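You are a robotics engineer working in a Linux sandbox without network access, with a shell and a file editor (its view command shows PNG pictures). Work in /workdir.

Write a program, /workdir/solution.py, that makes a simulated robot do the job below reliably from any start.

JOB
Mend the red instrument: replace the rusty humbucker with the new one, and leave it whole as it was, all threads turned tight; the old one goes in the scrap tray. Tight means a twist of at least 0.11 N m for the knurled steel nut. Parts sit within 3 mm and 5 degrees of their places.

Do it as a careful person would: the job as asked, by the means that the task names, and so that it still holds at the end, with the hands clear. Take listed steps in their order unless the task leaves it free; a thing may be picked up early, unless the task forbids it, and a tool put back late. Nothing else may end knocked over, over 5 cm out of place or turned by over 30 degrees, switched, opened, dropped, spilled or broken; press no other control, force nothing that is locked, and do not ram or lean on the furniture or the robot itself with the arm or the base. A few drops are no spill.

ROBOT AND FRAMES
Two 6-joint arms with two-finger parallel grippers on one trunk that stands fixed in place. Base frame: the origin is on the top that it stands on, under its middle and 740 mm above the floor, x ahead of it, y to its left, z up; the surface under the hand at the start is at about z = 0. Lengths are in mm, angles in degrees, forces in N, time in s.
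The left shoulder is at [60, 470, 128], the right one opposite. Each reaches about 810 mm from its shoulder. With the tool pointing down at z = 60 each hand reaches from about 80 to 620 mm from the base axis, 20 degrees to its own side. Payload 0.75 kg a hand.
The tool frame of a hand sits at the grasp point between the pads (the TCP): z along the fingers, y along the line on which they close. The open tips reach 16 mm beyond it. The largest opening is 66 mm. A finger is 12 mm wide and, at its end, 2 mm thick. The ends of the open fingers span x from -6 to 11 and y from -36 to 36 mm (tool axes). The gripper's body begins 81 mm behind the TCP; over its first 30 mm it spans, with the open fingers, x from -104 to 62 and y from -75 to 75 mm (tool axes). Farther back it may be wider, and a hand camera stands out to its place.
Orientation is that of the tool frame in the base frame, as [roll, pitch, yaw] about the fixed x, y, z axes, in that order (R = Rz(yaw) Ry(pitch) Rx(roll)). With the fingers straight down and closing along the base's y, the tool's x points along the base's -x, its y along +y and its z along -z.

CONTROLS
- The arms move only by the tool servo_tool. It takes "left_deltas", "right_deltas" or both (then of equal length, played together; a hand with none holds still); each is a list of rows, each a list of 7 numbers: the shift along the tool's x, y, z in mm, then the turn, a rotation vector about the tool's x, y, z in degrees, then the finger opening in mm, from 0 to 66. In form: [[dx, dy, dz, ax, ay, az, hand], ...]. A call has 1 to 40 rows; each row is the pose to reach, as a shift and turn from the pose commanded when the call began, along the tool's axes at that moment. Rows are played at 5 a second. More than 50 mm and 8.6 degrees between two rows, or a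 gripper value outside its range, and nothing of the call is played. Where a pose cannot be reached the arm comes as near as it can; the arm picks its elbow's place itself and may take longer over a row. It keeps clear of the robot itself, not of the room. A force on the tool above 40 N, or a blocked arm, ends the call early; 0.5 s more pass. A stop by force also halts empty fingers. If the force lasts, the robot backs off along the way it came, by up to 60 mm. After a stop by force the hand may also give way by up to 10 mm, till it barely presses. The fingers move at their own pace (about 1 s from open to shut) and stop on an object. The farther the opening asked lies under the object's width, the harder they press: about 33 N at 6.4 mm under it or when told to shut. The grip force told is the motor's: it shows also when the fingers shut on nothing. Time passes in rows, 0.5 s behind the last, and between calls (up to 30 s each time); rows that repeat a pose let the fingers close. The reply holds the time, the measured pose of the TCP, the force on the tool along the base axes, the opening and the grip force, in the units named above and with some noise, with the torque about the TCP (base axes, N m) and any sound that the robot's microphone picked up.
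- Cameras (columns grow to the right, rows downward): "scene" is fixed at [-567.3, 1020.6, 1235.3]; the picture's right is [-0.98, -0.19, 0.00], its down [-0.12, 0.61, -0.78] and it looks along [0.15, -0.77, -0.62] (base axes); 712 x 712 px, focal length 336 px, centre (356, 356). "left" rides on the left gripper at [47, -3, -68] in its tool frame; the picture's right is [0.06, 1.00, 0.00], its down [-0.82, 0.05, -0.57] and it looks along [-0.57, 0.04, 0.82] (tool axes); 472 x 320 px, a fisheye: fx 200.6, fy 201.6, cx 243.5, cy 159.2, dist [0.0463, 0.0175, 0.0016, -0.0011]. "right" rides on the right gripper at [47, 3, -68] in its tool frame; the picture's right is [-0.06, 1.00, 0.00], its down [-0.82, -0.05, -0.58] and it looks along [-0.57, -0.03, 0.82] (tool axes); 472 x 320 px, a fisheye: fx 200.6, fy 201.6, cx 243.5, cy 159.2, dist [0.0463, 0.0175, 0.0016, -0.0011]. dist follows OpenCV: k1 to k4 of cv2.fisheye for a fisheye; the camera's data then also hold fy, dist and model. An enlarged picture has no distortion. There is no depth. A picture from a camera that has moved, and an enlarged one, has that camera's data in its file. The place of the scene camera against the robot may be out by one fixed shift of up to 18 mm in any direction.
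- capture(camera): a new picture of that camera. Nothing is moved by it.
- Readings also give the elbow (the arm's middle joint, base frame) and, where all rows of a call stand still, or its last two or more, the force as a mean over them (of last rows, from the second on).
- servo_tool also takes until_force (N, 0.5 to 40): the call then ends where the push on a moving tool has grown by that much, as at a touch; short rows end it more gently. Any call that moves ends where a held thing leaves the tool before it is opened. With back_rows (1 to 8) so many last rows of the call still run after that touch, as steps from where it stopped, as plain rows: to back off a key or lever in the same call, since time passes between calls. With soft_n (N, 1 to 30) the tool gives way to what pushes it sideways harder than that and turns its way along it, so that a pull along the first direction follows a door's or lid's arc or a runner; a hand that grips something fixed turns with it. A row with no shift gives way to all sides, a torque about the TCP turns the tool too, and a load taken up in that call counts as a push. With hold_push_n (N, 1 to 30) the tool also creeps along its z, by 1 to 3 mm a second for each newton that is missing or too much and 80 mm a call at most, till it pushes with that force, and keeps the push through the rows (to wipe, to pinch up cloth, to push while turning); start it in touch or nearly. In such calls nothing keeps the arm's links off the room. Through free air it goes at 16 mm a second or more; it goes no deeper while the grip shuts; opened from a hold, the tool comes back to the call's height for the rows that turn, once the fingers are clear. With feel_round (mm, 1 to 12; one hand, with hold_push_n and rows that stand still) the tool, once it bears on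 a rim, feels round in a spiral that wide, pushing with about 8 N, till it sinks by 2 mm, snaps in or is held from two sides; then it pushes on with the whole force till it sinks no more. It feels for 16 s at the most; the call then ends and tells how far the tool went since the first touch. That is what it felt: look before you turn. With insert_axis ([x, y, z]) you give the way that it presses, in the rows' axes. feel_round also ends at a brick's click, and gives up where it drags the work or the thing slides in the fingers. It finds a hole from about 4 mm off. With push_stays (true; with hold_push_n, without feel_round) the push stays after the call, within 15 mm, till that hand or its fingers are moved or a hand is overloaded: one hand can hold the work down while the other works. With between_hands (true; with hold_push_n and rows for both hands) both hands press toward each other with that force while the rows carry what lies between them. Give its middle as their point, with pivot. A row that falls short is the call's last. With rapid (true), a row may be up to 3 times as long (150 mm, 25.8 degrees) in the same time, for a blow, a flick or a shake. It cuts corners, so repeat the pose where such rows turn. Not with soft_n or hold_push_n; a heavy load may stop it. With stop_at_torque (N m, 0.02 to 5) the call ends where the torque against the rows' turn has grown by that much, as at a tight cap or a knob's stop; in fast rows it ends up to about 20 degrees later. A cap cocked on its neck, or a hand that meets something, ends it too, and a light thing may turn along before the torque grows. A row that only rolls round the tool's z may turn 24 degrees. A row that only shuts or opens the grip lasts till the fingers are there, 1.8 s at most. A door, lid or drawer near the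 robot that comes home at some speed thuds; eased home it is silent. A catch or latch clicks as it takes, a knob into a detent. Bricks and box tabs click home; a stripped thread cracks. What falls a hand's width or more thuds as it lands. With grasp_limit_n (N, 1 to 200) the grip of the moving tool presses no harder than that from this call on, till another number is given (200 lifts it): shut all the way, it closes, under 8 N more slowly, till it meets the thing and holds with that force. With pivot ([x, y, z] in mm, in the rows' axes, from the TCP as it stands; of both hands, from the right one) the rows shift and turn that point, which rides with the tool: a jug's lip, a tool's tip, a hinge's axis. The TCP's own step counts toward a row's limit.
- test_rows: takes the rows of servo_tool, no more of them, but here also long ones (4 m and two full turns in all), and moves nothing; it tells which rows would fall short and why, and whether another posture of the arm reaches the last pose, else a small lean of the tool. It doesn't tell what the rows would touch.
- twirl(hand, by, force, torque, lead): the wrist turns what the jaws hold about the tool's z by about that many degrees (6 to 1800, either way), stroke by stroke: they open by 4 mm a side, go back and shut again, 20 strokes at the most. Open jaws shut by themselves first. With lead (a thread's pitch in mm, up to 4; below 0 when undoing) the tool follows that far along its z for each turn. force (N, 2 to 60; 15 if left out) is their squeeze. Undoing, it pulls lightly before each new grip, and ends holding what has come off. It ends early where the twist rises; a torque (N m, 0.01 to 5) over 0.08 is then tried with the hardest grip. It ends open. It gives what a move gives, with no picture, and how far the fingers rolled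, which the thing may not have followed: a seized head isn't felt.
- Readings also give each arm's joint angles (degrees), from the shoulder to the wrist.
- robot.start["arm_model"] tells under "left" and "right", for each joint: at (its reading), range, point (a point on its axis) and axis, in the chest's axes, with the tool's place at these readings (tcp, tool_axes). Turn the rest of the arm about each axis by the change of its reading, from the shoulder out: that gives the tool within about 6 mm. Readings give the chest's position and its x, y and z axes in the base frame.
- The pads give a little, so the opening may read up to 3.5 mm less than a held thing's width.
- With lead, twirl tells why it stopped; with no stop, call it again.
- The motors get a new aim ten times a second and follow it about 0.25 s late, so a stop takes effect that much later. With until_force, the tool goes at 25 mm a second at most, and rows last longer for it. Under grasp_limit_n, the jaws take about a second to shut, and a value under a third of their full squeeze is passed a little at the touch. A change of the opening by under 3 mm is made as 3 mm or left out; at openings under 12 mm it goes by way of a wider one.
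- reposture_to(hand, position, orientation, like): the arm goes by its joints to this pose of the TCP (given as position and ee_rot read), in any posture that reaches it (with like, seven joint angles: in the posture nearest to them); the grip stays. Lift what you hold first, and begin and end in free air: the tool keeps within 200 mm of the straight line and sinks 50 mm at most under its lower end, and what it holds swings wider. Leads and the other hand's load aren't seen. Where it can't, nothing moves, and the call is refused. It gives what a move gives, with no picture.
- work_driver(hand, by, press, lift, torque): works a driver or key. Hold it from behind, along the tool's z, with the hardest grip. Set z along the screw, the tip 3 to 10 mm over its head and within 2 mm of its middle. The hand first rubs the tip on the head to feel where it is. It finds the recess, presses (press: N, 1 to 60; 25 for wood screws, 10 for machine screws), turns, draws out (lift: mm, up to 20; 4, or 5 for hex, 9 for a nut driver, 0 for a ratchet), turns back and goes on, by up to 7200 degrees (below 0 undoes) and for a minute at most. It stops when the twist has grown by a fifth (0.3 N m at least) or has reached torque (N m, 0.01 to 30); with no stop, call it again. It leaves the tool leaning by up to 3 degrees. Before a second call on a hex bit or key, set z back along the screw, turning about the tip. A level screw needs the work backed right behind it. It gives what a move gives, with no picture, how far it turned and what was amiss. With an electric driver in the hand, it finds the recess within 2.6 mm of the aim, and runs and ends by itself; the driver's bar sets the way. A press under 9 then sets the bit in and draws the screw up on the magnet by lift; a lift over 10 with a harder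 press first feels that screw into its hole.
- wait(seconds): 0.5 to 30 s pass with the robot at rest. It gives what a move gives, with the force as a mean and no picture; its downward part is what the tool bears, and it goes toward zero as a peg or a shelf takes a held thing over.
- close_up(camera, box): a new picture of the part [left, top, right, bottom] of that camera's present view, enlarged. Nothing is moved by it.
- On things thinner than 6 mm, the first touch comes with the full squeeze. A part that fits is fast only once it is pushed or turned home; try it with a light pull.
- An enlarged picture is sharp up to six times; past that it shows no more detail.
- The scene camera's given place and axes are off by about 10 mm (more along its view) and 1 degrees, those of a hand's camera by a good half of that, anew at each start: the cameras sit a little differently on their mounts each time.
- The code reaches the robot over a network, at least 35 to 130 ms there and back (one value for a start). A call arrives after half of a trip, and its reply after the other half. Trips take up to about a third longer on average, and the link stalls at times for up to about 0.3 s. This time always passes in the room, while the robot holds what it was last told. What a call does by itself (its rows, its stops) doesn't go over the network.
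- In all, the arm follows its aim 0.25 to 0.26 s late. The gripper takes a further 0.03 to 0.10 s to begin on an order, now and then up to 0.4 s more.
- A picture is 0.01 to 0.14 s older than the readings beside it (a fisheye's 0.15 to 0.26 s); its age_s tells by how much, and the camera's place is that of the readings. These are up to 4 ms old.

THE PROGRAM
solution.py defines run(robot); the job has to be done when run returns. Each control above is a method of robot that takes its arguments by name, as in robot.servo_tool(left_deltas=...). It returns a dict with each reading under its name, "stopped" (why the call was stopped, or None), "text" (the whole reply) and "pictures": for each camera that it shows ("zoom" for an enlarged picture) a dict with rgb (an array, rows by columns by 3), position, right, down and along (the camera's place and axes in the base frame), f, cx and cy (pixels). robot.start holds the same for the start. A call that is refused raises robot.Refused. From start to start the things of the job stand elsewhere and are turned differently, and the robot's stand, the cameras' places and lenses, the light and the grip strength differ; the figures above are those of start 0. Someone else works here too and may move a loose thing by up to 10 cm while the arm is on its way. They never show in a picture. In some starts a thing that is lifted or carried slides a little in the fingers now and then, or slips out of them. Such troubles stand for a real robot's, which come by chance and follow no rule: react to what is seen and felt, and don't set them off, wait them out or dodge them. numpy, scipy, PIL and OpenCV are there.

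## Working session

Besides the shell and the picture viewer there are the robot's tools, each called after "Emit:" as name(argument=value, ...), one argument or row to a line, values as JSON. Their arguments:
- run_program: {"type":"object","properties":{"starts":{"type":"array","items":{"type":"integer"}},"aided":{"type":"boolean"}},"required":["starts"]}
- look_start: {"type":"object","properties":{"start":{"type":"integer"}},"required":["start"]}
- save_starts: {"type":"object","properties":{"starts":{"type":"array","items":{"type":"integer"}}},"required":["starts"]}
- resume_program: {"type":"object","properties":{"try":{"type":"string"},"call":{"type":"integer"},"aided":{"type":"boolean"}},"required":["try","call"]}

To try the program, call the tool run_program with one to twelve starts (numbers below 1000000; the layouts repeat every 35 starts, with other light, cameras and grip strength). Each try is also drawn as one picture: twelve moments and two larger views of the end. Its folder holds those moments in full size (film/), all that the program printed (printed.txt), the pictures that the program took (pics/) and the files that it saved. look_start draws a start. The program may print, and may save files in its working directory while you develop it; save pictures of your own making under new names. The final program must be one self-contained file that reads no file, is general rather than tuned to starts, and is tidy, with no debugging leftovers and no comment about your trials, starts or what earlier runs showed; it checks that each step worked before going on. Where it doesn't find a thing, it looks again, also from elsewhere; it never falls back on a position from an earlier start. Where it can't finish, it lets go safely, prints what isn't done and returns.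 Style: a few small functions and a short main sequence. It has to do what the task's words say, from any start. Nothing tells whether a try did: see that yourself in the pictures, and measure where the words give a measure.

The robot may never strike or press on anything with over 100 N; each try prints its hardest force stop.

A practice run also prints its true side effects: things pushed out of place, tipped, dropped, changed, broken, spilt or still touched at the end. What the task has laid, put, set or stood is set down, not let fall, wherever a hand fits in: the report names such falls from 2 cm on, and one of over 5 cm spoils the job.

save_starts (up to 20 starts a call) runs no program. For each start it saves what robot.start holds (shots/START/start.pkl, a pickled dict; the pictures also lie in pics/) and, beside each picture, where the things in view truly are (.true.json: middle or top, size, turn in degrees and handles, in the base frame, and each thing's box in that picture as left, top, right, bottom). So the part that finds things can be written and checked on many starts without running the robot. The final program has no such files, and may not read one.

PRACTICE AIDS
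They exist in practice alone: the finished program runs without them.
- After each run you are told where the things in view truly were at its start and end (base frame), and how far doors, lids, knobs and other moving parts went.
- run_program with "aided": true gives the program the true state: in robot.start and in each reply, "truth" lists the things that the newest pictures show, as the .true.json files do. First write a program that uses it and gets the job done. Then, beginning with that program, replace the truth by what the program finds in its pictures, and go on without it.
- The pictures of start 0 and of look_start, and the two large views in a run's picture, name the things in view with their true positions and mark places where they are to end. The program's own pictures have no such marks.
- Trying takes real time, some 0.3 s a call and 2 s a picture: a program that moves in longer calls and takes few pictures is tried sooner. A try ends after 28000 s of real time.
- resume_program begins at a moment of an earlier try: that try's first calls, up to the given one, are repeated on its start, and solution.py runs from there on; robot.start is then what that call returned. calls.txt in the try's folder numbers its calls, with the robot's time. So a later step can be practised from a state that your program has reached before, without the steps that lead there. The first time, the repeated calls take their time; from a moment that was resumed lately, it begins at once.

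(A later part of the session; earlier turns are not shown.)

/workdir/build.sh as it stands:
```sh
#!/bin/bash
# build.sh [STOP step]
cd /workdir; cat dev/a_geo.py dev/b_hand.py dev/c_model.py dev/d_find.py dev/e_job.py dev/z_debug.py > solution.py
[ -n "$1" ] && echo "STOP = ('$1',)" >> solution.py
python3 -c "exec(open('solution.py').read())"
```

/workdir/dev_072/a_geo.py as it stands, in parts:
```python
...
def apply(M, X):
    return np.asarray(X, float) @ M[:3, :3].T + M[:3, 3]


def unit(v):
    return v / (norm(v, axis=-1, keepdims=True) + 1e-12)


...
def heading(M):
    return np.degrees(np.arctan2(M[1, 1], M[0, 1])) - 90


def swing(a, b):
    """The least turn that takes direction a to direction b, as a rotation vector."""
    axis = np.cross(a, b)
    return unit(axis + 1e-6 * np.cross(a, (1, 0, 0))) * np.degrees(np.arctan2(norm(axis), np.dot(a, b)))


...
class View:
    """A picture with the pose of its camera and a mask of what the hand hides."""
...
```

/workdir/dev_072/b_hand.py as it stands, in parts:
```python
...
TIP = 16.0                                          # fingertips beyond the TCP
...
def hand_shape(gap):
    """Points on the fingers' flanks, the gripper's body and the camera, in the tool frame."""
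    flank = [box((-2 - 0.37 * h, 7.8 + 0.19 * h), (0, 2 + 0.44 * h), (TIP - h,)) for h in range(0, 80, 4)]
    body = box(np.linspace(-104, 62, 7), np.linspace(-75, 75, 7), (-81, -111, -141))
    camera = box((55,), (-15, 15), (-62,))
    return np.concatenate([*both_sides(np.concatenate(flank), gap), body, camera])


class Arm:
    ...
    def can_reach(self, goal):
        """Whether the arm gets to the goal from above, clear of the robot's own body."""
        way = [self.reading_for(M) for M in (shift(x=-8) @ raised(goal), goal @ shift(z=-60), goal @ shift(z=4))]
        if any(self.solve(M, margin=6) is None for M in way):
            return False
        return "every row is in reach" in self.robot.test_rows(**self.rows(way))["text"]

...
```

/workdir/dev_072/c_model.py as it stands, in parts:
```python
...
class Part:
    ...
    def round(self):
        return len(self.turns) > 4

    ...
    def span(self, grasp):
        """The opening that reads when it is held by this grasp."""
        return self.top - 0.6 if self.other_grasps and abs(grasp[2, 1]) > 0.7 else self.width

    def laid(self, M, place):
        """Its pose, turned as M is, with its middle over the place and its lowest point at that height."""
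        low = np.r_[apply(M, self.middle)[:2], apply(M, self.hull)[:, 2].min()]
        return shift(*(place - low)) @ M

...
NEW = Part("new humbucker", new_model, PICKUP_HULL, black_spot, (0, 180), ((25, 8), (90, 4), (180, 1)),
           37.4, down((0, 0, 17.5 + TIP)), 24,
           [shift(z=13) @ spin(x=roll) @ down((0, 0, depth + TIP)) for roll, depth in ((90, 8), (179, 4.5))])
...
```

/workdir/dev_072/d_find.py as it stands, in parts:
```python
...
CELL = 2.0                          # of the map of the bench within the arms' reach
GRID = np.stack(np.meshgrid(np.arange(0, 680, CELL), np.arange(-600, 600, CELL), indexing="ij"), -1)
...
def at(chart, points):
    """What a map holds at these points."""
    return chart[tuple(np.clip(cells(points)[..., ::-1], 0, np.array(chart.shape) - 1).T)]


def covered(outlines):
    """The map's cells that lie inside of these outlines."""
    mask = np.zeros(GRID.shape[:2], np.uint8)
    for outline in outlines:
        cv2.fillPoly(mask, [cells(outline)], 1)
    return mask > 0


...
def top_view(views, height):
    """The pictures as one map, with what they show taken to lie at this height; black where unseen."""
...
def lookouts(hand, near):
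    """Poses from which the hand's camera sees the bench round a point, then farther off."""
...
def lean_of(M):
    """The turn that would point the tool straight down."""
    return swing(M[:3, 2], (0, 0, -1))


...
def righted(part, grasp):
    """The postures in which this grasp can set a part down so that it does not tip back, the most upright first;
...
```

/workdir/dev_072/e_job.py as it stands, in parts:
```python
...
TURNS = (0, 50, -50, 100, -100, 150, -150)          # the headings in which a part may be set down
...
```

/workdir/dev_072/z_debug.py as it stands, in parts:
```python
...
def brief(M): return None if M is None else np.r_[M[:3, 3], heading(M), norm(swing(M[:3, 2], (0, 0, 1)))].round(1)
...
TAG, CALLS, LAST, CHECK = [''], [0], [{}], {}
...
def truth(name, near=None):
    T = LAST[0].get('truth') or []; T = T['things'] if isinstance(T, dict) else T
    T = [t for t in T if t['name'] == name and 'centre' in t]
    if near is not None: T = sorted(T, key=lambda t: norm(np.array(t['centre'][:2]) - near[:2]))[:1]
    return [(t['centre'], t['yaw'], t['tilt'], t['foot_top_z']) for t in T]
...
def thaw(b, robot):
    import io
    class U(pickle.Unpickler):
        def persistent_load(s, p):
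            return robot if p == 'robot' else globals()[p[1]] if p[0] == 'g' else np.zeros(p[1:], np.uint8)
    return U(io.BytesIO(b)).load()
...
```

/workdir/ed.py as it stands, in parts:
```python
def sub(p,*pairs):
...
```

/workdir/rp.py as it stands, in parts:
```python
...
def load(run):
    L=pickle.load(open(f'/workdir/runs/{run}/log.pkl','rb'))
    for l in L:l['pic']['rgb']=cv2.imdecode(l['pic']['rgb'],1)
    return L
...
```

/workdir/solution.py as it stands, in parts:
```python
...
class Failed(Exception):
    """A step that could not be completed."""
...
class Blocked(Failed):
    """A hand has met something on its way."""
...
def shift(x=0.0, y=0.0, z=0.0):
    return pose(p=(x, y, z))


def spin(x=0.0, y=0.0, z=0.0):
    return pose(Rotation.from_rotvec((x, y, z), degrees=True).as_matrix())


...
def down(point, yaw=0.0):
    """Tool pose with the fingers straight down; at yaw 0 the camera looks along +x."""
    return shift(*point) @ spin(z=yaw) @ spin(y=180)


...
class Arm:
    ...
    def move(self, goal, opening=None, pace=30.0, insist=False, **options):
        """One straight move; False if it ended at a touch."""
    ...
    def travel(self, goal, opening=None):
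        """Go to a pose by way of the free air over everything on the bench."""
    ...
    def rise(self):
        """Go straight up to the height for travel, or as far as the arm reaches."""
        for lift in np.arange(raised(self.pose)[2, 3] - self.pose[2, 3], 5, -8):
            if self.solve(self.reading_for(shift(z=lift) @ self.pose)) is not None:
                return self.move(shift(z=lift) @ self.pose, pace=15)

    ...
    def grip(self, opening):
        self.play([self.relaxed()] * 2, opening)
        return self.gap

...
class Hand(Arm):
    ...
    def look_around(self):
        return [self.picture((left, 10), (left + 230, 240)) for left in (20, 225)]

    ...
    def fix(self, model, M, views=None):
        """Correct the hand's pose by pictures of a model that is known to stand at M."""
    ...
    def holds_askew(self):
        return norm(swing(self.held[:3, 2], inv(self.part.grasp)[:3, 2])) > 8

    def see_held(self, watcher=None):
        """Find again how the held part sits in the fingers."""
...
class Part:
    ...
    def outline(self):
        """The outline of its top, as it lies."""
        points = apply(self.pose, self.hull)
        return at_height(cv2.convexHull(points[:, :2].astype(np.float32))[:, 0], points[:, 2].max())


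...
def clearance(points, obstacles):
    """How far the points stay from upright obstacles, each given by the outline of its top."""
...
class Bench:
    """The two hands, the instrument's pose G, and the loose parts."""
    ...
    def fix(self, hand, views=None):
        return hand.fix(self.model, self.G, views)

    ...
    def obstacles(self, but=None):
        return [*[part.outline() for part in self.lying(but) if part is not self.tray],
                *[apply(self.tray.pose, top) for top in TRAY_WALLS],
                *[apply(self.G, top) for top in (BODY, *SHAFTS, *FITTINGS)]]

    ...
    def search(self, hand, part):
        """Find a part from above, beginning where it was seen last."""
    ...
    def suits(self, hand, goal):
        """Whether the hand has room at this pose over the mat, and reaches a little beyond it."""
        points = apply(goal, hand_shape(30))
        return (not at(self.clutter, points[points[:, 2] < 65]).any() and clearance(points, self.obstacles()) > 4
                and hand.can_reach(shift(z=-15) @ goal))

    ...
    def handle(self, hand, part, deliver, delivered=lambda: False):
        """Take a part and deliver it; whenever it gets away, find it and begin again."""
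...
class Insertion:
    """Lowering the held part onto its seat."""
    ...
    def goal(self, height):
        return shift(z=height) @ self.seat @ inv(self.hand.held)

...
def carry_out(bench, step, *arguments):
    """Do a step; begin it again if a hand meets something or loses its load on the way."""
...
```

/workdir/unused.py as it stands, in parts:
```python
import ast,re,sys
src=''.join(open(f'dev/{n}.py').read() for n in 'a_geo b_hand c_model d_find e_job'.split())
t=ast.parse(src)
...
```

View /workdir/runs/073_start0/film.png

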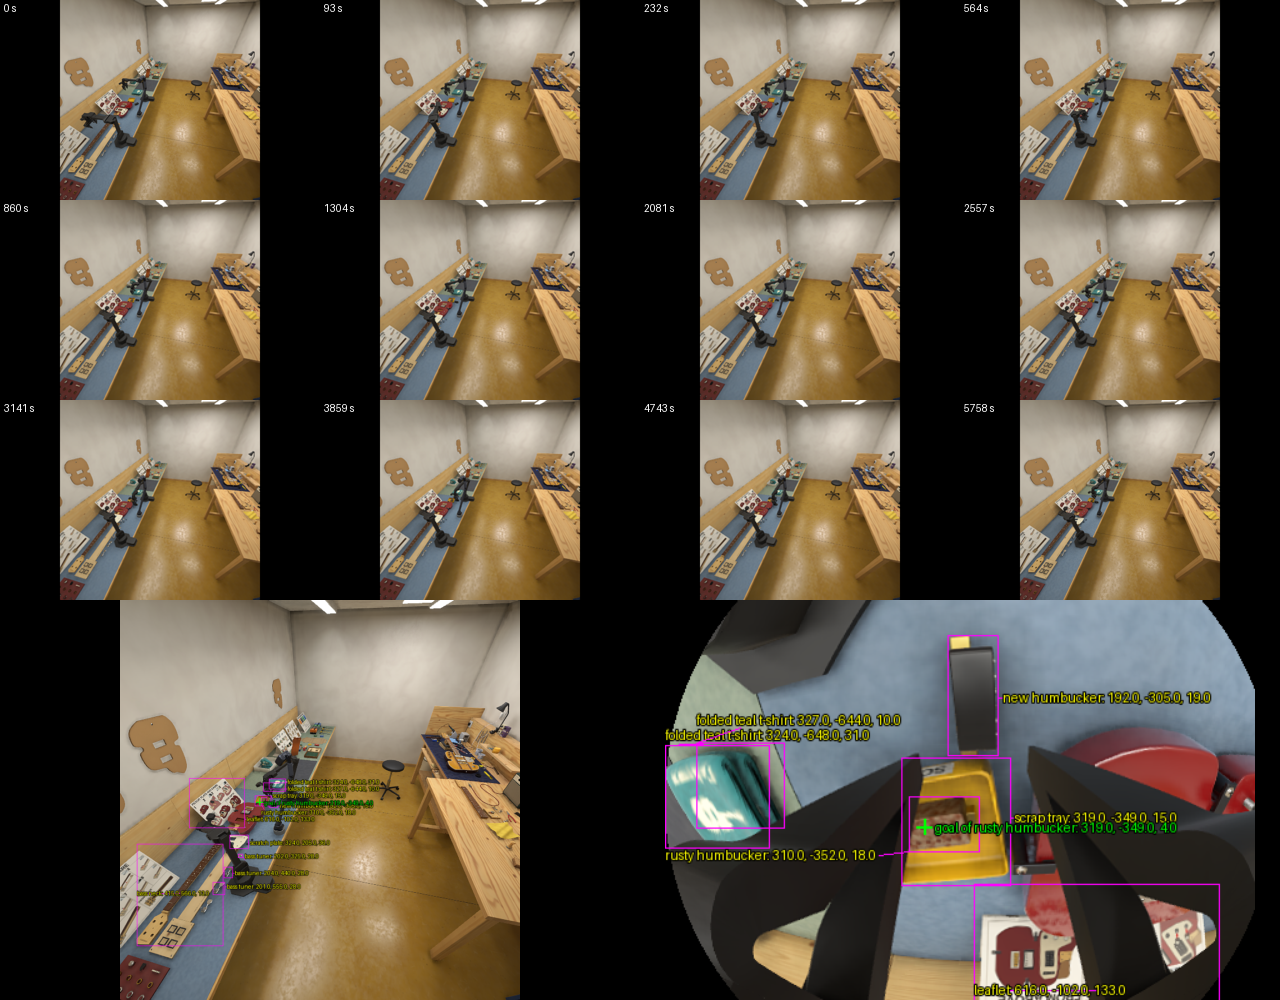

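```bash
cd /workdir && ls runs/073_start0/pics | wc -l; ls runs/073_start0/pics | sed -n '170,200p' | tr '\n' ' '; cat tdrop.py; cat res.py; cat dl.sh
```

```text
2970
117_zoom.png 1180_zoom.json 1180_zoom.png 1181_zoom.json 1181_zoom.png 1183_zoom.json 1183_zoom.png 1186_zoom.json 1186_zoom.png 1187_zoom.json 1187_zoom.png 1188_zoom.json 1188_zoom.png 1189_zoom.json 1189_zoom.png 1190_zoom.json 1190_zoom.png 1191_zoom.json 1191_zoom.png 1195_zoom.json 1195_zoom.png 1196_zoom.json 1196_zoom.png 119_zoom.json 119_zoom.png 1207_zoom.json 1207_zoom.png 1208_zoom.json 1208_zoom.png 120_zoom.json 120_zoom.png 
def t_drop(bench, kind, k, n, seed):
    rng = np.random.default_rng(seed)
    part = getattr(bench, kind)[k]; hand = bench.hand_for(part)
    name = {"nuts": "knurled steel nut", "knobs": "dome knob"}[kind]
    def held():
        hand.rise()
        if hand.holds_askew(): raise Blocked('askew')
        hand.see_held()
        print('HELD at call', CALLS[0], truth(name, hand.pose[:3, 3]))
    for i in range(n):
        carry_out(bench, lambda b: b.handle(b.hand_for(part), part, held))
        place = down((rng.uniform(190, 260), rng.uniform(170, 230), rng.uniform(80, 130)), rng.uniform(-60, 60)) @ spin(y=rng.uniform(-30, 30))
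        hand.travel(place)
        try: hand.grip(40)
        except Lost: pass
        part.pose = hand.pose @ hand.held; hand.part = None
        hand.robot.wait(seconds=1); hand.grip(66)
        bench.search(hand, part)
        print('DROPPED at call', CALLS[0])
    carry_out(bench, lambda b: b.handle(b.hand_for(part), part, held))
_steps = steps
def steps():
    return [(s[0], t_drop, *TD[1:]) if s[0] == TD[0] else s for s in _steps()]
"""res.py RUN STEP : append resume state to solution.py, print the call number"""
import sys,pickle,base64
C=pickle.load(open(f'/workdir/runs/{sys.argv[1]}/check.pkl','rb'))
if len(sys.argv)<3: print({k:v[0] for k,v in C.items()}); sys.exit()
n,b=C[sys.argv[2]]
open('/workdir/solution.py','a').write(f'\nRESUME = {(sys.argv[2],n,base64.b64encode(b).decode())!r}\n')
print('resume',sys.argv[1],'call',n)
#!/bin/bash
grep 'HELD\|DROPPED\|^Trying\|^Beginning\|> search\|choose_grasp\|FAILED\|FINISHED\|free_spot' runs/$1/printed.txt | sed 's/  */ /g; s/\.0\b//g; s/ mid \[[^]]*\]//' | cut -c1-${2:-150}
```

```bash
cd /workdir && ./build.sh && cat >> solution.py <<'EOF'

def irun(self):
    self.hand.travel(shift(x=-150, y=-250) @ self.goal(60)); raise Failed("test: carrying the new humbucker")
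Insertion.run = irun
_cg = Bench.choose_grasp
def cg(self, *a):
    if CALLS[0] > 1100: raise Failed('enough')
    print('   truth', truth('new humbucker'))
    return _cg(self, *a)
Bench.choose_grasp = cg
EOF
```

```text
(no output)
```

Emit:
run_program(
  starts=[0],
  aided=true,
)

```text
start 0: the program ran to its end; ended at 663 s after 464 calls; force stops 0; side effects: new humbucker is still touched; scratch plate is still touched; picture: runs/074_start0/film.png
truly, at the start (base frame, mm): new humbucker middle [169.0, -265.0, 14.0], turned 145.0 degrees; scratch plate middle [349.0, 17.0, 58.0], turned -90.0 degrees; knurled steel nut middle [277.0, 65.0, 56.0], turned -90.0 degrees; dome knob middle [277.0, 65.0, 71.0], turned -90.0 degrees; rusty humbucker middle [366.0, -13.0, 50.0], turned -90.0 degrees; scrap tray top [319.0, -349.0, 4.0], turned -81.0 degrees; bass neck middle [415.0, 566.0, 13.0], turned -90.0 degrees; scrap tray middle [319.0, -349.0, 15.0], turned -81.0 degrees; bass tuner middle [204.0, 440.0, 28.0], turned -88.0 degrees; bass tuner middle [201.0, 555.0, 28.0], turned -94.0 degrees; bass tuner middle [202.0, 325.0, 28.0], turned -92.0 degrees; folded teal t-shirt middle [324.0, -648.0, 31.0], turned -89.0 degrees; folded teal t-shirt middle [327.0, -644.0, 10.0], turned -91.0 degrees; bass tuner middle [204.0, 670.0, 28.0], turned -87.0 degrees; leaflet middle [606.0, 757.0, 133.0], turned -90.0 degrees; leaflet middle [616.0, -102.0, 133.0], turned -93.0 degrees
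truly, at the end (base frame, mm): new humbucker middle [216.0, -262.0, 112.0], turned 91.0 degrees; scratch plate middle [316.0, 219.0, 120.0], turned -90.0 degrees; knurled steel nut middle [199.0, 178.0, 4.0], turned -70.0 degrees; dome knob middle [248.0, 179.0, 9.0], turned -89.0 degrees; dome knob middle [233.0, 137.0, 9.0], turned -90.0 degrees; rusty humbucker middle [311.0, -351.0, 18.0], turned -171.0 degrees; scrap tray top [319.0, -349.0, 4.0], turned -81.0 degrees; scrap tray middle [319.0, -349.0, 15.0], turned -81.0 degrees; bass tuner middle [202.0, 325.0, 28.0], turned -92.0 degrees; bass tuner middle [204.0, 440.0, 28.0], turned -88.0 degrees; bass neck middle [415.0, 566.0, 13.0], turned -90.0 degrees; leaflet middle [616.0, -102.0, 133.0], turned -93.0 degrees; folded teal t-shirt middle [324.0, -648.0, 31.0], turned -89.0 degrees; folded teal t-shirt middle [327.0, -644.0, 10.0], turned -91.0 degrees; bass tuner middle [201.0, 555.0, 28.0], turned -94.0 degrees
```

```bash
cd /workdir && cat > pm.py <<'EOF'
import cv2,numpy as np,sys,glob,os
run,a,b=sys.argv[1],int(sys.argv[2]),int(sys.argv[3]); step=int(sys.argv[4]) if len(sys.argv)>4 else 1
fs=sorted([(int(os.path.basename(f).split('_')[0]),f) for f in glob.glob(f'runs/{run}/pics/*_zoom.png')])
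fs=[f for f in fs if a<=f[0]<=b][::step][:48]
out=[]
for n,f in fs:
    im=cv2.resize(cv2.imread(f),(160,160),interpolation=cv2.INTER_AREA); cv2.putText(im,str(n),(3,14),0,.5,(0,255,255),1); out.append(im)
while len(out)%8: out.append(0*out[0])
cv2.imwrite('m.png',np.vstack([np.hstack(out[k:k+8]) for k in range(0,len(out),8)]))
EOF
rm -f m.png; grep -c . runs/073_start0/calls.txt; awk '$2>640 && $2<700' runs/073_start0/calls.txt | sed -n '1p;$p'; python3 - <<'EOF'
import glob,os,json
fs=sorted([(int(os.path.basename(f).split('_')[0]),f) for f in glob.glob('/workdir/runs/073_start0/pics/*_zoom.json')])
print([n for n,_ in fs][80:140]); print(open(fs[100][1]).read()[:600])
EOF
```

```text
6824
450 640.4 s servo_tool
493 699.7 s close_up
[381, 433, 446, 451, 452, 453, 455, 456, 457, 484, 485, 486, 488, 489, 490, 496, 505, 515, 521, 523, 527, 532, 533, 534, 535, 536, 537, 538, 539, 540, 542, 543, 544, 545, 546, 550, 551, 563, 564, 567, 568, 569, 570, 571, 575, 576, 583, 585, 589, 601, 606, 607, 638, 639, 642, 643, 646, 647, 662, 663]
{"position": [135.4, -295.6, 131.5], "right": [-0.7754, 0.6305, 0.0342], "down": [0.5229, 0.6108, 0.5945], "along": [0.354, 0.4789, -0.8033], "f": 345.4, "cx": 241.3, "cy": 340.9, "age_s": 0.175}
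```

```bash
cd /workdir && rm -f m.png; python3 pm.py 073_start0 446 650
```

```text
(no output)
```

View /workdir/m.png

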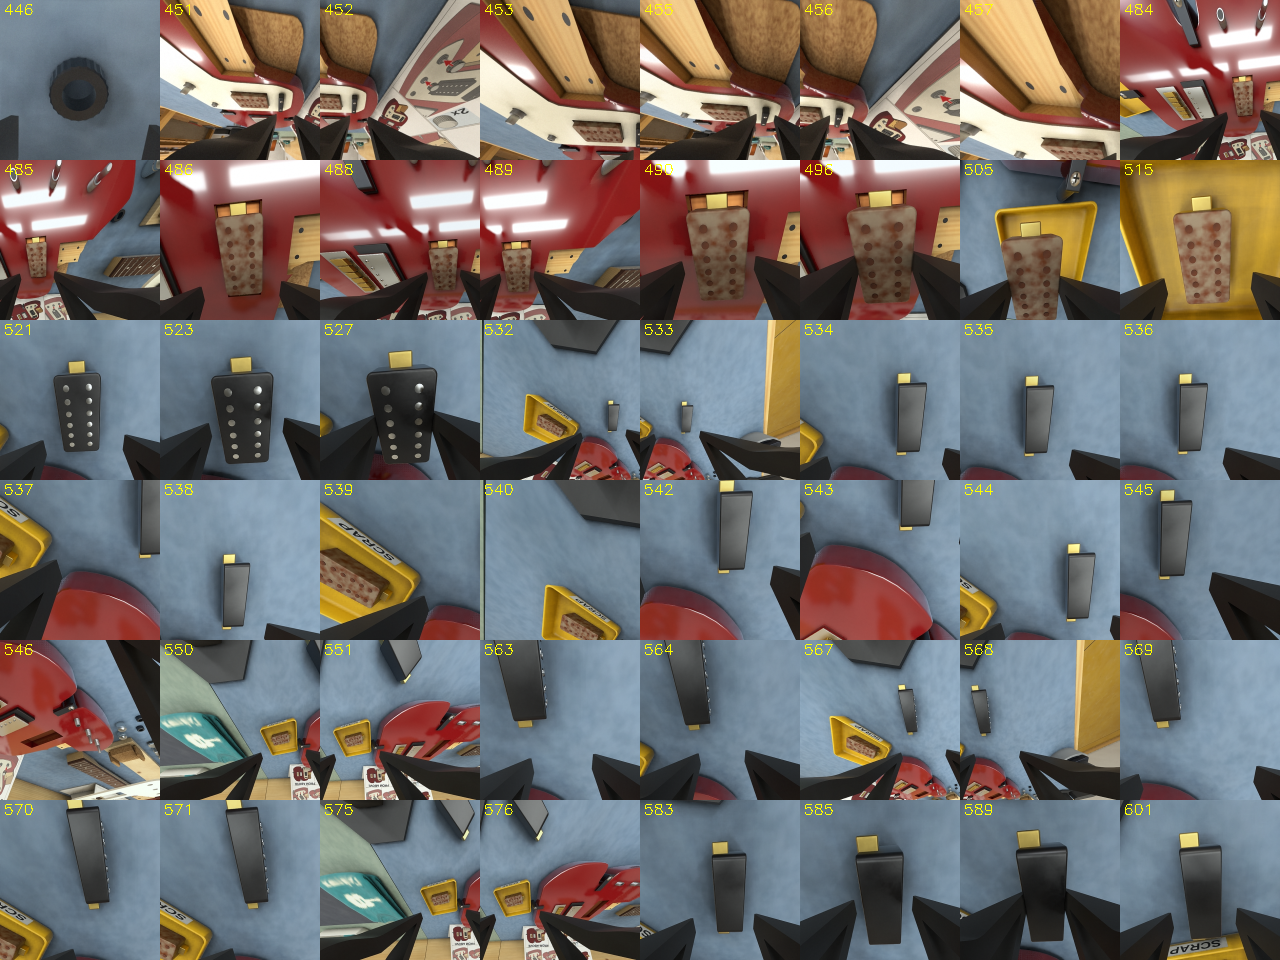

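```bash
cd /workdir && cat > tdrop2.py <<'EOF'
def t_drop(bench, n, seed, budget):
    rng = np.random.default_rng(seed)
    part, hand = bench.new, bench.right
    def held():
        hand.rise()
        if hand.holds_askew(): raise Blocked('askew')
        hand.see_held()
        print('HELD at call', CALLS[0], truth('new humbucker'))
    for i in range(n):
        LIMIT[0] = CALLS[0] + budget
        carry_out(bench, lambda b: b.handle(hand, part, held))
        LIMIT[0] = CALLS[0] + budget
        for _ in range(200):
            place = down((rng.uniform(150, 260), rng.uniform(-330, -180), rng.uniform(75, 120)), rng.uniform(-180, 180)) @ spin(x=rng.choice([-1, 1]) * rng.uniform(45, 65))
            c = (place @ hand.held)[:3, 3]
            if clearance(np.array([[*c[:2], 0]]), bench.obstacles()) > 40 and c[0] > 140 and bench.suits(hand, place): break
        hand.travel(place)
        try: hand.grip(66)
        except Lost: pass
        part.pose = hand.pose @ hand.held; hand.part = None
        hand.move(hand.pose @ shift(z=-30))
        bench.search(hand, part)
        print('DROPPED at call', CALLS[0])
    LIMIT[0] = CALLS[0] + budget
    carry_out(bench, lambda b: b.handle(hand, part, held))
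LIMIT = [1e9]
_cg = Bench.choose_grasp
def cg(self, *a):
    if CALLS[0] > LIMIT[0]: raise Failed('enough')
    print('HELD? truth', truth('new humbucker'))
    return _cg(self, *a)
Bench.choose_grasp = cg
_steps = steps
def steps():
    s = _steps()
    return s[:3] + [('drop', t_drop, *TD)]
EOF
./build.sh; cat tdrop2.py >> solution.py; echo "TD = (2, 1, 500)" >> solution.py
```

```text
(no output)
```

Emit:
run_program(
  starts=[0,3],
  aided=true,
)

```text
start 0: the program ran to its end; ended at 219 s after 290 calls; force stops 0; side effects: none; picture: runs/075_start0/film.png
truly, at the start (base frame, mm): new humbucker middle [169.0, -265.0, 14.0], turned 145.0 degrees; scratch plate middle [349.0, 17.0, 58.0], turned -90.0 degrees; knurled steel nut middle [277.0, 65.0, 56.0], turned -90.0 degrees; dome knob middle [277.0, 65.0, 71.0], turned -90.0 degrees; rusty humbucker middle [366.0, -13.0, 50.0], turned -90.0 degrees; scrap tray top [319.0, -349.0, 4.0], turned -81.0 degrees; bass neck middle [415.0, 566.0, 13.0], turned -90.0 degrees; scrap tray middle [319.0, -349.0, 15.0], turned -81.0 degrees; bass tuner middle [204.0, 440.0, 28.0], turned -88.0 degrees; bass tuner middle [201.0, 555.0, 28.0], turned -94.0 degrees; bass tuner middle [202.0, 325.0, 28.0], turned -92.0 degrees; folded teal t-shirt middle [324.0, -648.0, 31.0], turned -89.0 degrees; folded teal t-shirt middle [327.0, -644.0, 10.0], turned -91.0 degrees; bass tuner middle [204.0, 670.0, 28.0], turned -87.0 degrees; leaflet middle [606.0, 757.0, 133.0], turned -90.0 degrees; leaflet middle [616.0, -102.0, 133.0], turned -93.0 degrees
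truly, at the end (base frame, mm): new humbucker middle [215.0, -291.0, 19.0], turned 180.0 degrees; scratch plate middle [349.0, 17.0, 58.0], turned -90.0 degrees; knurled steel nut middle [277.0, 65.0, 56.0], turned -90.0 degrees; dome knob middle [277.0, 65.0, 71.0], turned -90.0 degrees; rusty humbucker middle [366.0, -13.0, 50.0], turned -90.0 degrees; scrap tray top [319.0, -349.0, 4.0], turned -81.0 degrees; scrap tray middle [319.0, -349.0, 15.0], turned -81.0 degrees; bass tuner middle [202.0, 325.0, 28.0], turned -92.0 degrees; folded teal t-shirt middle [324.0, -648.0, 31.0], turned -89.0 degrees; folded teal t-shirt middle [327.0, -644.0, 10.0], turned -91.0 degrees; bass tuner middle [204.0, 440.0, 28.0], turned -88.0 degrees; bass neck middle [415.0, 566.0, 13.0], turned -90.0 degrees; bass tuner middle [201.0, 555.0, 28.0], turned -94.0 degrees; leaflet middle [616.0, -102.0, 133.0], turned -93.0 degrees

start 3: the program ran to its end; ended at 468 s after 661 calls; force stops 0; side effects: none; picture: runs/075_start3/film.png
truly, at the start (base frame, mm): new humbucker middle [237.0, -276.0, 14.0], turned 84.0 degrees; scratch plate middle [349.0, 17.0, 58.0], turned -90.0 degrees; knurled steel nut middle [277.0, 65.0, 56.0], turned -90.0 degrees; knurled steel nut middle [270.0, 15.0, 56.0], turned -90.0 degrees; knurled steel nut middle [266.0, -33.0, 56.0], turned -90.0 degrees; dome knob middle [277.0, 65.0, 71.0], turned -90.0 degrees; dome knob middle [270.0, 15.0, 71.0], turned -90.0 degrees; rusty humbucker middle [366.0, -13.0, 50.0], turned -90.0 degrees; scrap tray top [375.0, -360.0, 4.0], turned -89.0 degrees; scrap tray middle [375.0, -360.0, 15.0], turned -89.0 degrees; leaflet middle [620.0, -174.0, 133.0], turned -87.0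 degrees; bass tuner middle [202.0, 325.0, 28.0], turned -92.0 degrees
truly, at the end (base frame, mm): new humbucker middle [248.0, -343.0, 19.0], turned -41.0 degrees; scratch plate middle [349.0, 17.0, 58.0], turned -90.0 degrees; knurled steel nut middle [266.0, -33.0, 56.0], turned -90.0 degrees; dome knob middle [277.0, 65.0, 71.0], turned -90.0 degrees; dome knob middle [270.0, 15.0, 71.0], turned -90.0 degrees; rusty humbucker middle [366.0, -13.0, 50.0], turned -90.0 degrees; scrap tray top [375.0, -360.0, 4.0], turned -89.0 degrees; scrap tray middle [375.0, -360.0, 15.0], turned -89.0 degrees; bass tuner middle [202.0, 325.0, 28.0], turned -92.0 degrees; bass tuner middle [204.0, 440.0, 28.0], turned -88.0 degrees; folded teal t-shirt middle [327.0, -644.0, 10.0], turned -91.0 degrees; folded teal t-shirt middle [324.0, -648.0, 31.0], turned -89.0 degrees; bass neck middle [415.0, 566.0, 13.0], turned -90.0 degrees; bass tuner middle [201.0, 555.0, 28.0], turned -94.0 degrees; leaflet middle [620.0, -174.0, 133.0], turned -87.0 degrees
```

```bash
cd /workdir && ./dl.sh 075_start0 260; ./dl.sh 075_start3 200 | head -50
```

```text
 > search scrap tray [ 316.2 -357.7 -6.5 8.2 0.4] true [([319, -349, 15], -81, 0, [0, 30])]
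 > search new humbucker [ 164.5 -267.7 -1.8 53.5 0.6] true [([169, -265, 14], 145, 0, [0, 27])]
HELD? truth [([169, -265, 14], 145, 0, [0, 27])]
 > choose_grasp [ 164.5 -267.7 -1.8 53.5 0.6] [0. 0. 0. 0. 0. 0.] 49.4
HELD at call 92 [([168, -265, 115], 144, 0, [101, 128])]
 > search new humbucker [ 195.9 -292.1 18.7 -64.9 92.1] true [([215, -291, 19], 180, 90, [0, 38])]
DROPPED at call 166
HELD? truth [([215, -291, 19], 180, 90, [0, 38])]
 > choose_grasp [ 195.9 -292.1 18.7 -244.9 92.1] [ 0. -24. -20.5 90. 0. 0. ] 37.4
FAILED drop there is no free spot on the mat || every row is in reach ['run', 'carry_out', 't_drop', 'carry_out', '<lambda>', 'handle', 'pick_up', 'g', 'free_spot']
 > search scrap tray [ 378.6 -366.2 -11.5 -0.2 1.9] true [([375, -360, 15], -89, 0, [0, 30])]
 > search new humbucker [ 234.3 -277.4 2. -187.2 1.2] true [([237, -276, 14], 84, 0, [0, 27])]
HELD? truth [([237, -276, 14], 84, 0, [0, 27])]
 > choose_grasp [ 234.3 -277.4 2. -7.2 1.2] [-15.36 -0. -0.44 0. -15. -0. ] 49.4
 > free_spot [ 222. -350. 0. -0.9 0. ]
HELD? truth [([225, -350, 14], 88, 0, [0, 27])]
 > choose_grasp [ 223.8 -350.2 2.4 -1.4 0.6] [-0. 0. -0. 0. 0. -0.] 49.4
HELD at call 116 [([223, -350, 116], 89, 0, [102, 129])]
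 > search new humbucker [ 201.9 -301.6 16.7 80.8 87.9] true [([217, -299, 19], -178, 90, [0, 38])]
DROPPED at call 142
HELD? truth [([217, -299, 19], -178, 90, [0, 38])]
 > choose_grasp [ 201.9 -301.6 16.7 -99.2 87.9] [ 0. -24. -20.5 90. -0. -0. ] 37.4
 > free_spot [ 209.8 -427. 19. -90.9 90. ]
HELD? truth [([212, -410, 19], -91, 90, [0, 38])]
 > choose_grasp [ 208.9 -427.8 22. -267.9 90.1] [ -0. -24. -20.5 90. -0. 0. ] 37.4
 > free_spot [ 251.8 -354.5 19. -40.9 90. ]
HELD? truth [([249, -343, 19], -41, 90, [0, 38])]
 > choose_grasp [ 253.9 -354.1 15.9 62.1 88. ] [ 0. -24. -20.5 90. 0. -0. ] 37.4
 > free_spot [ 185.8 -321. 19. -90.9 90. ]
HELD? truth [([192, -303, 19], -91, 90, [0, 38])]
 > choose_grasp [ 190.5 -318.1 19.9 -83.7 89.5] [ -0. -24. -20.5 90. 0. 0. ] 37.4
 > free_spot [ 211.8 -441. 19. -90.9 90. ]
HELD? truth [([217, -425, 19], -91, 90, [0, 38])]
 > choose_grasp [ 209.1 -442.3 22.5 -256.6 90.3] [ 0. -24. -20.5 90. 0. 0. ] 37.4
 > free_spot [ 201.8 -359. 19. -90.9 90. ]
HELD? truth [([207, -343, 19], -91, 90, [0, 38])]
 > choose_grasp [ 204.2 -358.5 21.8 -123.7 92.2] [ 0. -24. -20.5 90. -0. 0. ] 37.4
 > free_spot [ 209.8 -461. 19. -90.9 90. ]
Trying again: the new humbucker cannot be taken squarely
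 > search new humbucker [ 209. -464.5 17.5 -167.3 97. ] true [([218, -446, 19], -92, 90, [0, 38])]
HELD? truth [([218, -446, 19], -92, 90, [0, 38])]
 > choose_grasp [ 209. -464.5 17.5 -167.3 97. ] [ 0. -24. -20.5 90. 0. -0. ] 37.4
 > free_spot [ 251.8 -354.5 19. -40.9 90. ]
FAILED drop enough || 2.25 times; it has an f, cx and cy of its own ['run', 'carry_out', 't_drop', 'carry_out', '<lambda>', 'handle', 'pick_up', 'cg']
```

```bash
cd /workdir && cat > /tmp/s.py <<'EOF'
import pickle, numpy as np, types
src=''.join(open(f'dev/{n}.py').read() for n in 'a_geo b_hand c_model d_find e_job'.split())
exec(src)
np.set_printoptions(precision=1, suppress=True, linewidth=200)
for name,grasp in (('side',NEW.other_grasps[0]),('under',NEW.other_grasps[1])):
    lean=lean_of(grasp); print(name, lean, grasp[:3,3])
    for tilt in (0,20,35,40,45,50,55,90,105,120,125,130,135,140):
        posture=NEW.laid(spin(*unit(lean)*tilt),np.zeros(3))
        shape=hand_shape(NEW.span(grasp)+11); M=posture@grasp
        hr=(apply(M, shape)[:, 2] - np.interp(TIP - shape[:, 2], (0, 80), (1.5, 9)))
        print(tilt, round(norm(lean_of(M))), hr.min().round(1), shape[hr.argmin()], M[:3,3])
    print([round(norm(swing(p[:3,2],(0,0,1)))) for p,_ in righted(NEW,grasp)])
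EOF
OMP_NUM_THREADS=1 python3 /tmp/s.py; sed -n '/^def righted/,/^$/p' dev_055/d_find.py dev_061/d_find.py
```

```text
side [-90.   0.  -0.] [  0. -24.  13.]
0 90 -71.0 [-104.  -75.  -81.] [  0. -24.  13.]
20 70 -24.9 [ 62. -75. -81.] [ -0.  -22.6  26.9]
35 55 8.1 [  7.8 -20.2  16. ] [ -0.  -19.7  35.3]
40 50 10.3 [  7.8 -20.2  16. ] [ -0.  -18.4  37.6]
45 45 12.5 [  7.8 -20.2  16. ] [ -0.  -17.   39.6]
50 40 14.6 [  7.8 -20.2  16. ] [ -0.  -15.4  41.3]
55 35 16.5 [  7.8 -20.2  16. ] [ -0.  -13.8  42.7]
90 0 25.5 [  7.8 -20.2  16. ] [-0. -0. 43.]
105 15 22.7 [ 7.8 20.2 16. ] [-0.   6.2 44.9]
120 30 18.3 [ 7.8 20.2 16. ] [-0.  12.  43.7]
125 35 16.5 [ 7.8 20.2 16. ] [-0.  13.8 42.7]
130 40 14.6 [ 7.8 20.2 16. ] [-0.  15.4 41.3]
135 45 12.5 [ 7.8 20.2 16. ] [-0.  17.  39.6]
140 50 10.3 [ 7.8 20.2 16. ] [-0.  18.4 37.6]
[35, 90]
under [-179.    0.   -0.] [ 0.  -0.4 -7.5]
0 179 -158.8 [-104.  -75. -141.] [ 0.  -0.4 -7.5]
20 159 -167.9 [-104.  -75. -141.] [-0.  -7.3 -0.4]
35 144 -162.2 [-104.  -75. -141.] [ -0. -12.   5.]
40 139 -157.9 [-104.  -75. -141.] [ -0.  -13.4   6.7]
45 134 -152.5 [-104.  -75. -141.] [ -0.  -14.7   8.4]
50 129 -146.0 [-104.  -75. -141.] [ -0.  -15.9  10. ]
55 124 -138.5 [-104.  -75. -141.] [ -0.  -17.   11.6]
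90 89 -63.2 [-104.  -75.  -81.] [ -0.  -20.5  19.4]
105 74 -31.4 [-104.  -75.  -81.] [ -0.  -19.7  27.4]
120 59 1.3 [ -2.  -26.2  16. ] [ -0.  -17.6  33.5]
125 54 3.0 [ -2.  -26.2  16. ] [ -0.  -16.6  35.1]
130 49 4.6 [ -2.  -26.2  16. ] [ -0.  -15.5  36.4]
135 44 6.2 [ -2.  -26.2  16. ] [ -0.  -14.2  37.4]
140 39 7.7 [ -2.  -26.2  16. ] [ -0.  -12.9  38.1]
[180]
def righted(part, grasp):
    """The posture nearest to upright in which the part can be set down with this grasp."""
    lean = lean_of(grasp)
    for most in range(60, 0, -5):
        posture = part.laid(spin(*unit(lean) * max(0, norm(lean) - most)), np.zeros(3))
        if headroom(posture @ grasp, part.span(grasp) + 11) > -1:
            break
    return posture

def righted(part, grasp):
    """The posture nearest to upright in which this grasp can set the part down, away from where it tips."""
    lean = lean_of(grasp)
    for tilt in (*range(0, 40, 5), *range(90, 110, 5), 180, norm(lean)):
        posture = part.laid(spin(*unit(lean) * tilt), np.zeros(3))
        if abs(norm(lean) - tilt) < 60 and headroom(posture @ grasp, part.span(grasp) + 11) > -1:
            break
    return posture
```

```bash
cd /workdir && cat > fs.py <<'EOF'
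import pickle, sys, types, io
src=''.join(open(f'dev/{n}.py').read() for n in 'a_geo b_hand c_model d_find e_job z_debug'.split())
exec(src)
run=sys.argv[1]
C=pickle.load(open(f'runs/{run}/check.pkl','rb')); L=pickle.load(open(f'runs/{run}/log.pkl','rb'))
class R:
    def test_rows(s,**k): return {'text':'every row is in reach'}
b=thaw(C['drop'][1],R())
lines=open(f'runs/{run}/printed.txt').read().split('\n')
i=[k for k,l in enumerate(lines) if l.startswith('DROPPED')][0]
import re
ids=[eval(re.search(r'#(\[.*?\])',l)[1]) for l in lines[i:] if 'closed_model' in l]
ids=list(dict.fromkeys(map(tuple,ids)))[:int(sys.argv[2])]
fits=[f for e in L[:ids[0][0]] for f in e['fits'] if f['name']=='new_model'][-60:]
b.new.pose=max(fits,key=lambda f:f['ev'])['M']; print(brief(b.new.pose), ids)
def view(k):
    e=L[k]; pic=dict(e['pic'],rgb=cv2.imdecode(e['pic']['rgb'],1)); v=View(pic,e['camera'])
    if e['fits']: v.hidden=np.unpackbits(e['fits'][0]['hidden'])[:v.hidden.size].reshape(v.hidden.shape)
    return v
out=[]; hand=b.right; part=b.new; grasp=part.other_grasps[0]
wish=apply(b.G,(-140,-330,0))[:2]
for pair in ids:
    views=[view(k) for k in pair]; hand.joints=L[pair[0]]['joints']
    rgb, taken = top_view(views, 0), covered(b.obstacles())
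    hue, distance = rgb / (rgb.sum(-1, keepdims=True) + 1), norm(GRID - wish, axis=-1)
    mat = np.median(hue[rgb.any(-1) & ~taken & (distance < 150)], axis=0)
    bare = (norm(cv2.blur(hue, (3, 3)) - mat, axis=-1) < 0.05) & ~taken
    b.clutter = np.where(rgb.any(-1), ~bare & ~taken, b.clutter)
    free = cv2.distanceTransform(bare.astype(np.uint8), cv2.DIST_L2, 5) * CELL > 53
    im=rgb.copy(); im[b.clutter]=im[b.clutter]*.5+(127,0,127); im[taken]*=.5; im[free]=im[free]*.5+(0,127,0)
    out.append(cv2.resize(im[:,:330].astype(np.uint8)[::-1,::-1,::-1],None,fx=1.2,fy=1.2))
    free &= (GRID[...,0]>170)&(distance<200)
    places=[]
    while free.any():
        places.append(GRID[free][distance[free].argmin()]); free &= norm(GRID - places[-1], axis=-1) > 20
    for tilt in (35,45,50,90):
        posture=part.laid(spin(*unit(lean_of(grasp))*tilt),np.zeros(3)); r=np.zeros(5,int)
        for place,turn in product(places,TURNS):
            goal=shift(*place)@spin(z=heading(b.G)+turn)@posture@grasp; P=apply(goal,hand_shape(30))
            a=not at(b.clutter,P[P[:,2]<65]).any(); c=clearance(P,b.obstacles())>4; d=hand.can_reach(shift(z=-15)@goal)
            r+=(1,a,c,d,a and c and d)
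        print(pair,tilt,r)
while len(out)%3: out.append(0*out[0])
cv2.imwrite('m.png',np.vstack([np.hstack(out[k:k+3]) for k in range(0,len(out),3)]))
EOF
rm -f m.png; OMP_NUM_THREADS=1 python3 fs.py 075_start3 1; OMP_NUM_THREADS=1 python3 fs.py 075_start0 6
```

```text
[ 201.9 -301.6   16.7   80.8   87.9] [(52, 53)]
(52, 53) 35 [105   3  59  82   1]
(52, 53) 45 [105  10  93  83   8]
(52, 53) 50 [105  13 100  82  12]
(52, 53) 90 [105 105 105  99  99]
[ 319.4 -542.4   13.     3.5   30.2] [(100, 101), (102, 103), (104, 105), (106, 107), (108, 109), (110, 111)]
(100, 101) 35 [21  0 11 17  0]
(100, 101) 45 [21  0 17 17  0]
(100, 101) 50 [21  1 21 17  1]
(100, 101) 90 [21 21 21 20 20]
(102, 103) 35 [7 0 3 6 0]
(102, 103) 45 [7 1 5 6 1]
(102, 103) 50 [7 1 7 6 1]
(102, 103) 90 [7 7 7 6 6]
(104, 105) 35 [7 0 0 6 0]
(104, 105) 45 [7 0 4 7 0]
(104, 105) 50 [7 0 6 6 0]
(104, 105) 90 [7 7 7 6 6]
(106, 107) 35 [28  0 13 21  0]
(106, 107) 45 [28  0 21 21  0]
(106, 107) 50 [28  2 28 21  2]
(106, 107) 90 [28 28 28 26 26]
(108, 109) 35 [21  0 11 18  0]
(108, 109) 45 [21  1 17 17  1]
(108, 109) 50 [21  1 20 18  1]
(108, 109) 90 [21 21 21 20 20]
(110, 111) 35 [0 0 0 0 0]
(110, 111) 45 [0 0 0 0 0]
(110, 111) 50 [0 0 0 0 0]
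(110, 111) 90 [0 0 0 0 0]
```

View /workdir/m.png

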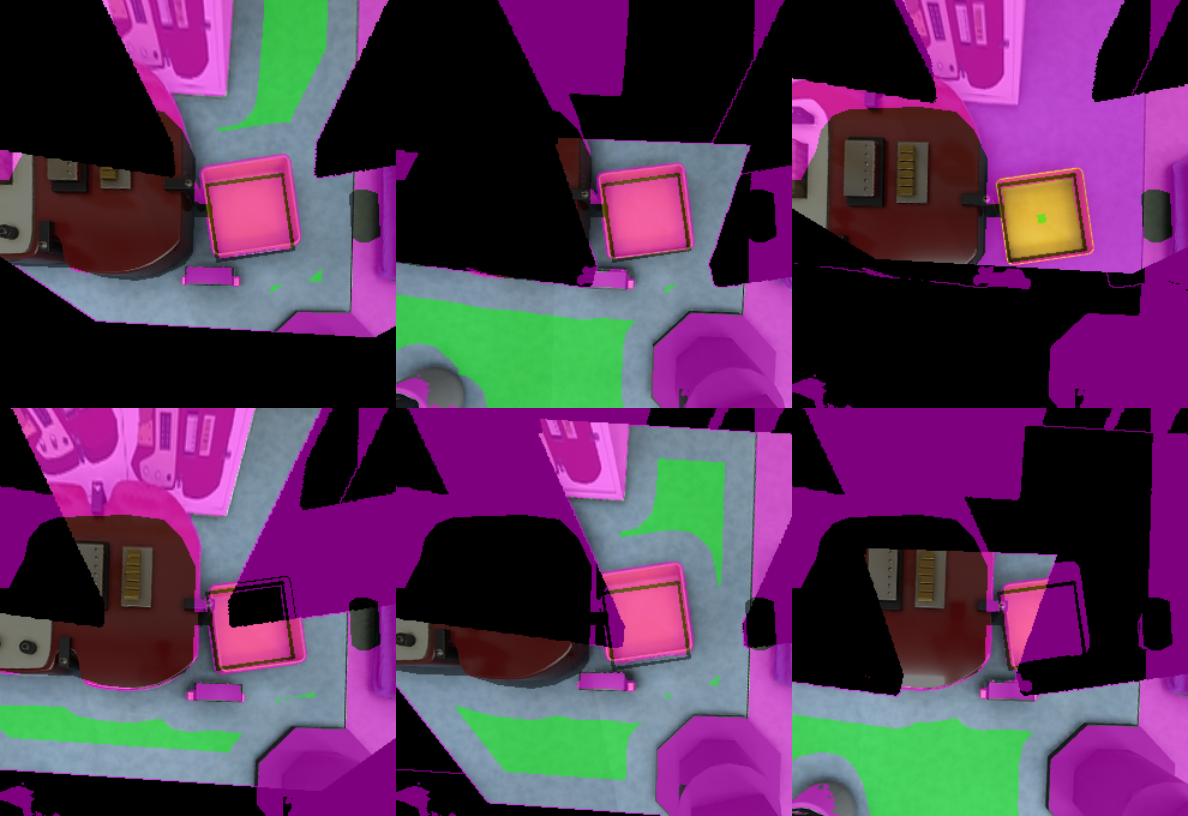

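```bash
cd /workdir && cat > /tmp/e.py <<'EOF'
from ed import sub
sub('e_job',
(('    def suits(self, hand, goal):', '    def choose_grasp'),
'''    def suits(self, hand, part, goal):
        """Whether the hand has room at this pose over the mat, and reaches a little beyond it."""
        points = apply(goal, hand_shape(30))
        crowded = at(self.clutter, points[points[:, 2] < 65]).any() or clearance(points, self.obstacles(part)) < 4
        return not crowded and hand.can_reach(shift(z=-15) @ goal)

    def bare_mat(self, hand, part, near):
        """Where the mat is seen to be bare, or to bear only this part; what else stands on it is noted as clutter."""
        views = hand.look_around()
        self.fix(hand, views)
        rgb, taken = top_view(views, 0), covered([*self.obstacles(part), self.tray.outline()])
        seen, hue = ~widened(~rgb.any(-1), 1), cv2.blur(rgb / (rgb.sum(-1, keepdims=True) + 1), (3, 3))
        bare = norm(hue - np.median(hue[seen & ~taken & near], axis=0), axis=-1) < 0.05
        if part is not hand.part:
            bare |= widened(shadow(apply(part.pose, part.hull), views[0].camera[:3, 3]), 4)
        self.clutter = np.where(seen, ~bare & ~taken, self.clutter)
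        return seen & bare & ~taken

    def free_spot(self, hand, part, grasp):
        """A pose on the bare mat where a part that is held so can be set down, and then taken again."""
        wish = apply(self.G, (-120, 190, 0) if hand is self.left else (-140, -330, 0))[:2]
        detour = norm(GRID - wish, axis=-1) + 1.5 * np.maximum(180 - GRID[..., 0], 0)     # cramped near the trunk
        bare = covered([])
        for k, lookout in enumerate(lookouts(hand, wish)):
            hand.travel(lookout)
            bare |= self.bare_mat(hand, part, detour < 150)
            places = clearings(bare, max(part.width + 16, 38), np.where(self.barred, np.inf, detour), 230)
            for (posture, onward), place, turn in product(righted(part, grasp)[:k + 1], places, TURNS):
                spot = shift(*place) @ spin(z=heading(self.G) + turn)
                if self.suits(hand, part, spot @ posture @ grasp) and self.suits(hand, part, spot @ onward):
                    return spot @ posture
        raise Failed("there is no free spot on the mat")

'''))
sub('d_find',
('''def relief(height):
''', '''def widened(mask, by):
    return cv2.dilate(mask.astype(np.uint8), np.ones((2 * by + 1,) * 2)) > 0


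def shadow(points, eye):
    """The map's cells that a convex thing hides from the eye."""
    flat = eye + (points - eye) * eye[2] / (eye[2] - points[:, 2:])
    return covered([cv2.convexHull(flat[:, :2].astype(np.float32))[:, 0]])


def clearings(bare, radius, cost, most):
    """Places that are bare for this radius round them, the cheapest first."""
    free = (cv2.distanceTransform(bare.astype(np.uint8), cv2.DIST_L2, 5) * CELL > radius) & (cost < most)
    places = []
    while free.any():
        places.append(GRID[free][cost[free].argmin()])
        free &= norm(GRID - places[-1], axis=-1) > 20
    return places


def relief(height):
'''),
(('    lean, ways = lean_of(grasp), []', '            posture = '),
'''    lean, ways = lean_of(grasp), []
    for tilt in (0, 20, 35, 90, 105, 180) if part.round else (0, 20, 35, 47, 90, 120, 180):
        if (-40 if tilt in (90, 180) else -5) < norm(lean) - tilt < (58 if part.round else 62):
'''),
('stalled = tilt > max(45, norm(lean) - 20)  ', 'stalled = tilt > max(50, norm(lean) - 20)  '))
EOF
PYTHONPATH=. python3 /tmp/e.py; sed -n '/^def righted/,$p' dev/d_find.py; sed -i 's/bench.suits(hand, place)/bench.suits(hand, part, place)/' tdrop2.py; ./build.sh; cat tdrop2.py >> solution.py; echo "TD = (3, 1, 600)" >> solution.py
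```

```text
def righted(part, grasp):
    """The postures in which this grasp can set a part down so that it does not tip back, the most upright first;
    each with the tool's pose for taking it on from there."""
    lean, ways = lean_of(grasp), []
    for tilt in (0, 20, 35, 90, 105, 180) if part.round else (0, 20, 35, 47, 90, 120, 180):
        if (-40 if tilt in (90, 180) else -5) < norm(lean) - tilt < (58 if part.round else 62):
            posture = part.laid(spin(*unit(lean) * tilt), np.zeros(3))
            stalled = tilt > max(50, norm(lean) - 20)                   # then the next grasp has to lean
            onward = nudge(np.r_[0, 0, 0, unit(lean) * 35 * stalled], part.middle) @ part.grasp
            ways.append((headroom(posture @ grasp, part.span(grasp) + 11), posture, onward))
    need = min(-1, max(way[0] for way in ways))
    return [way[1:] for way in ways if way[0] >= need]
```

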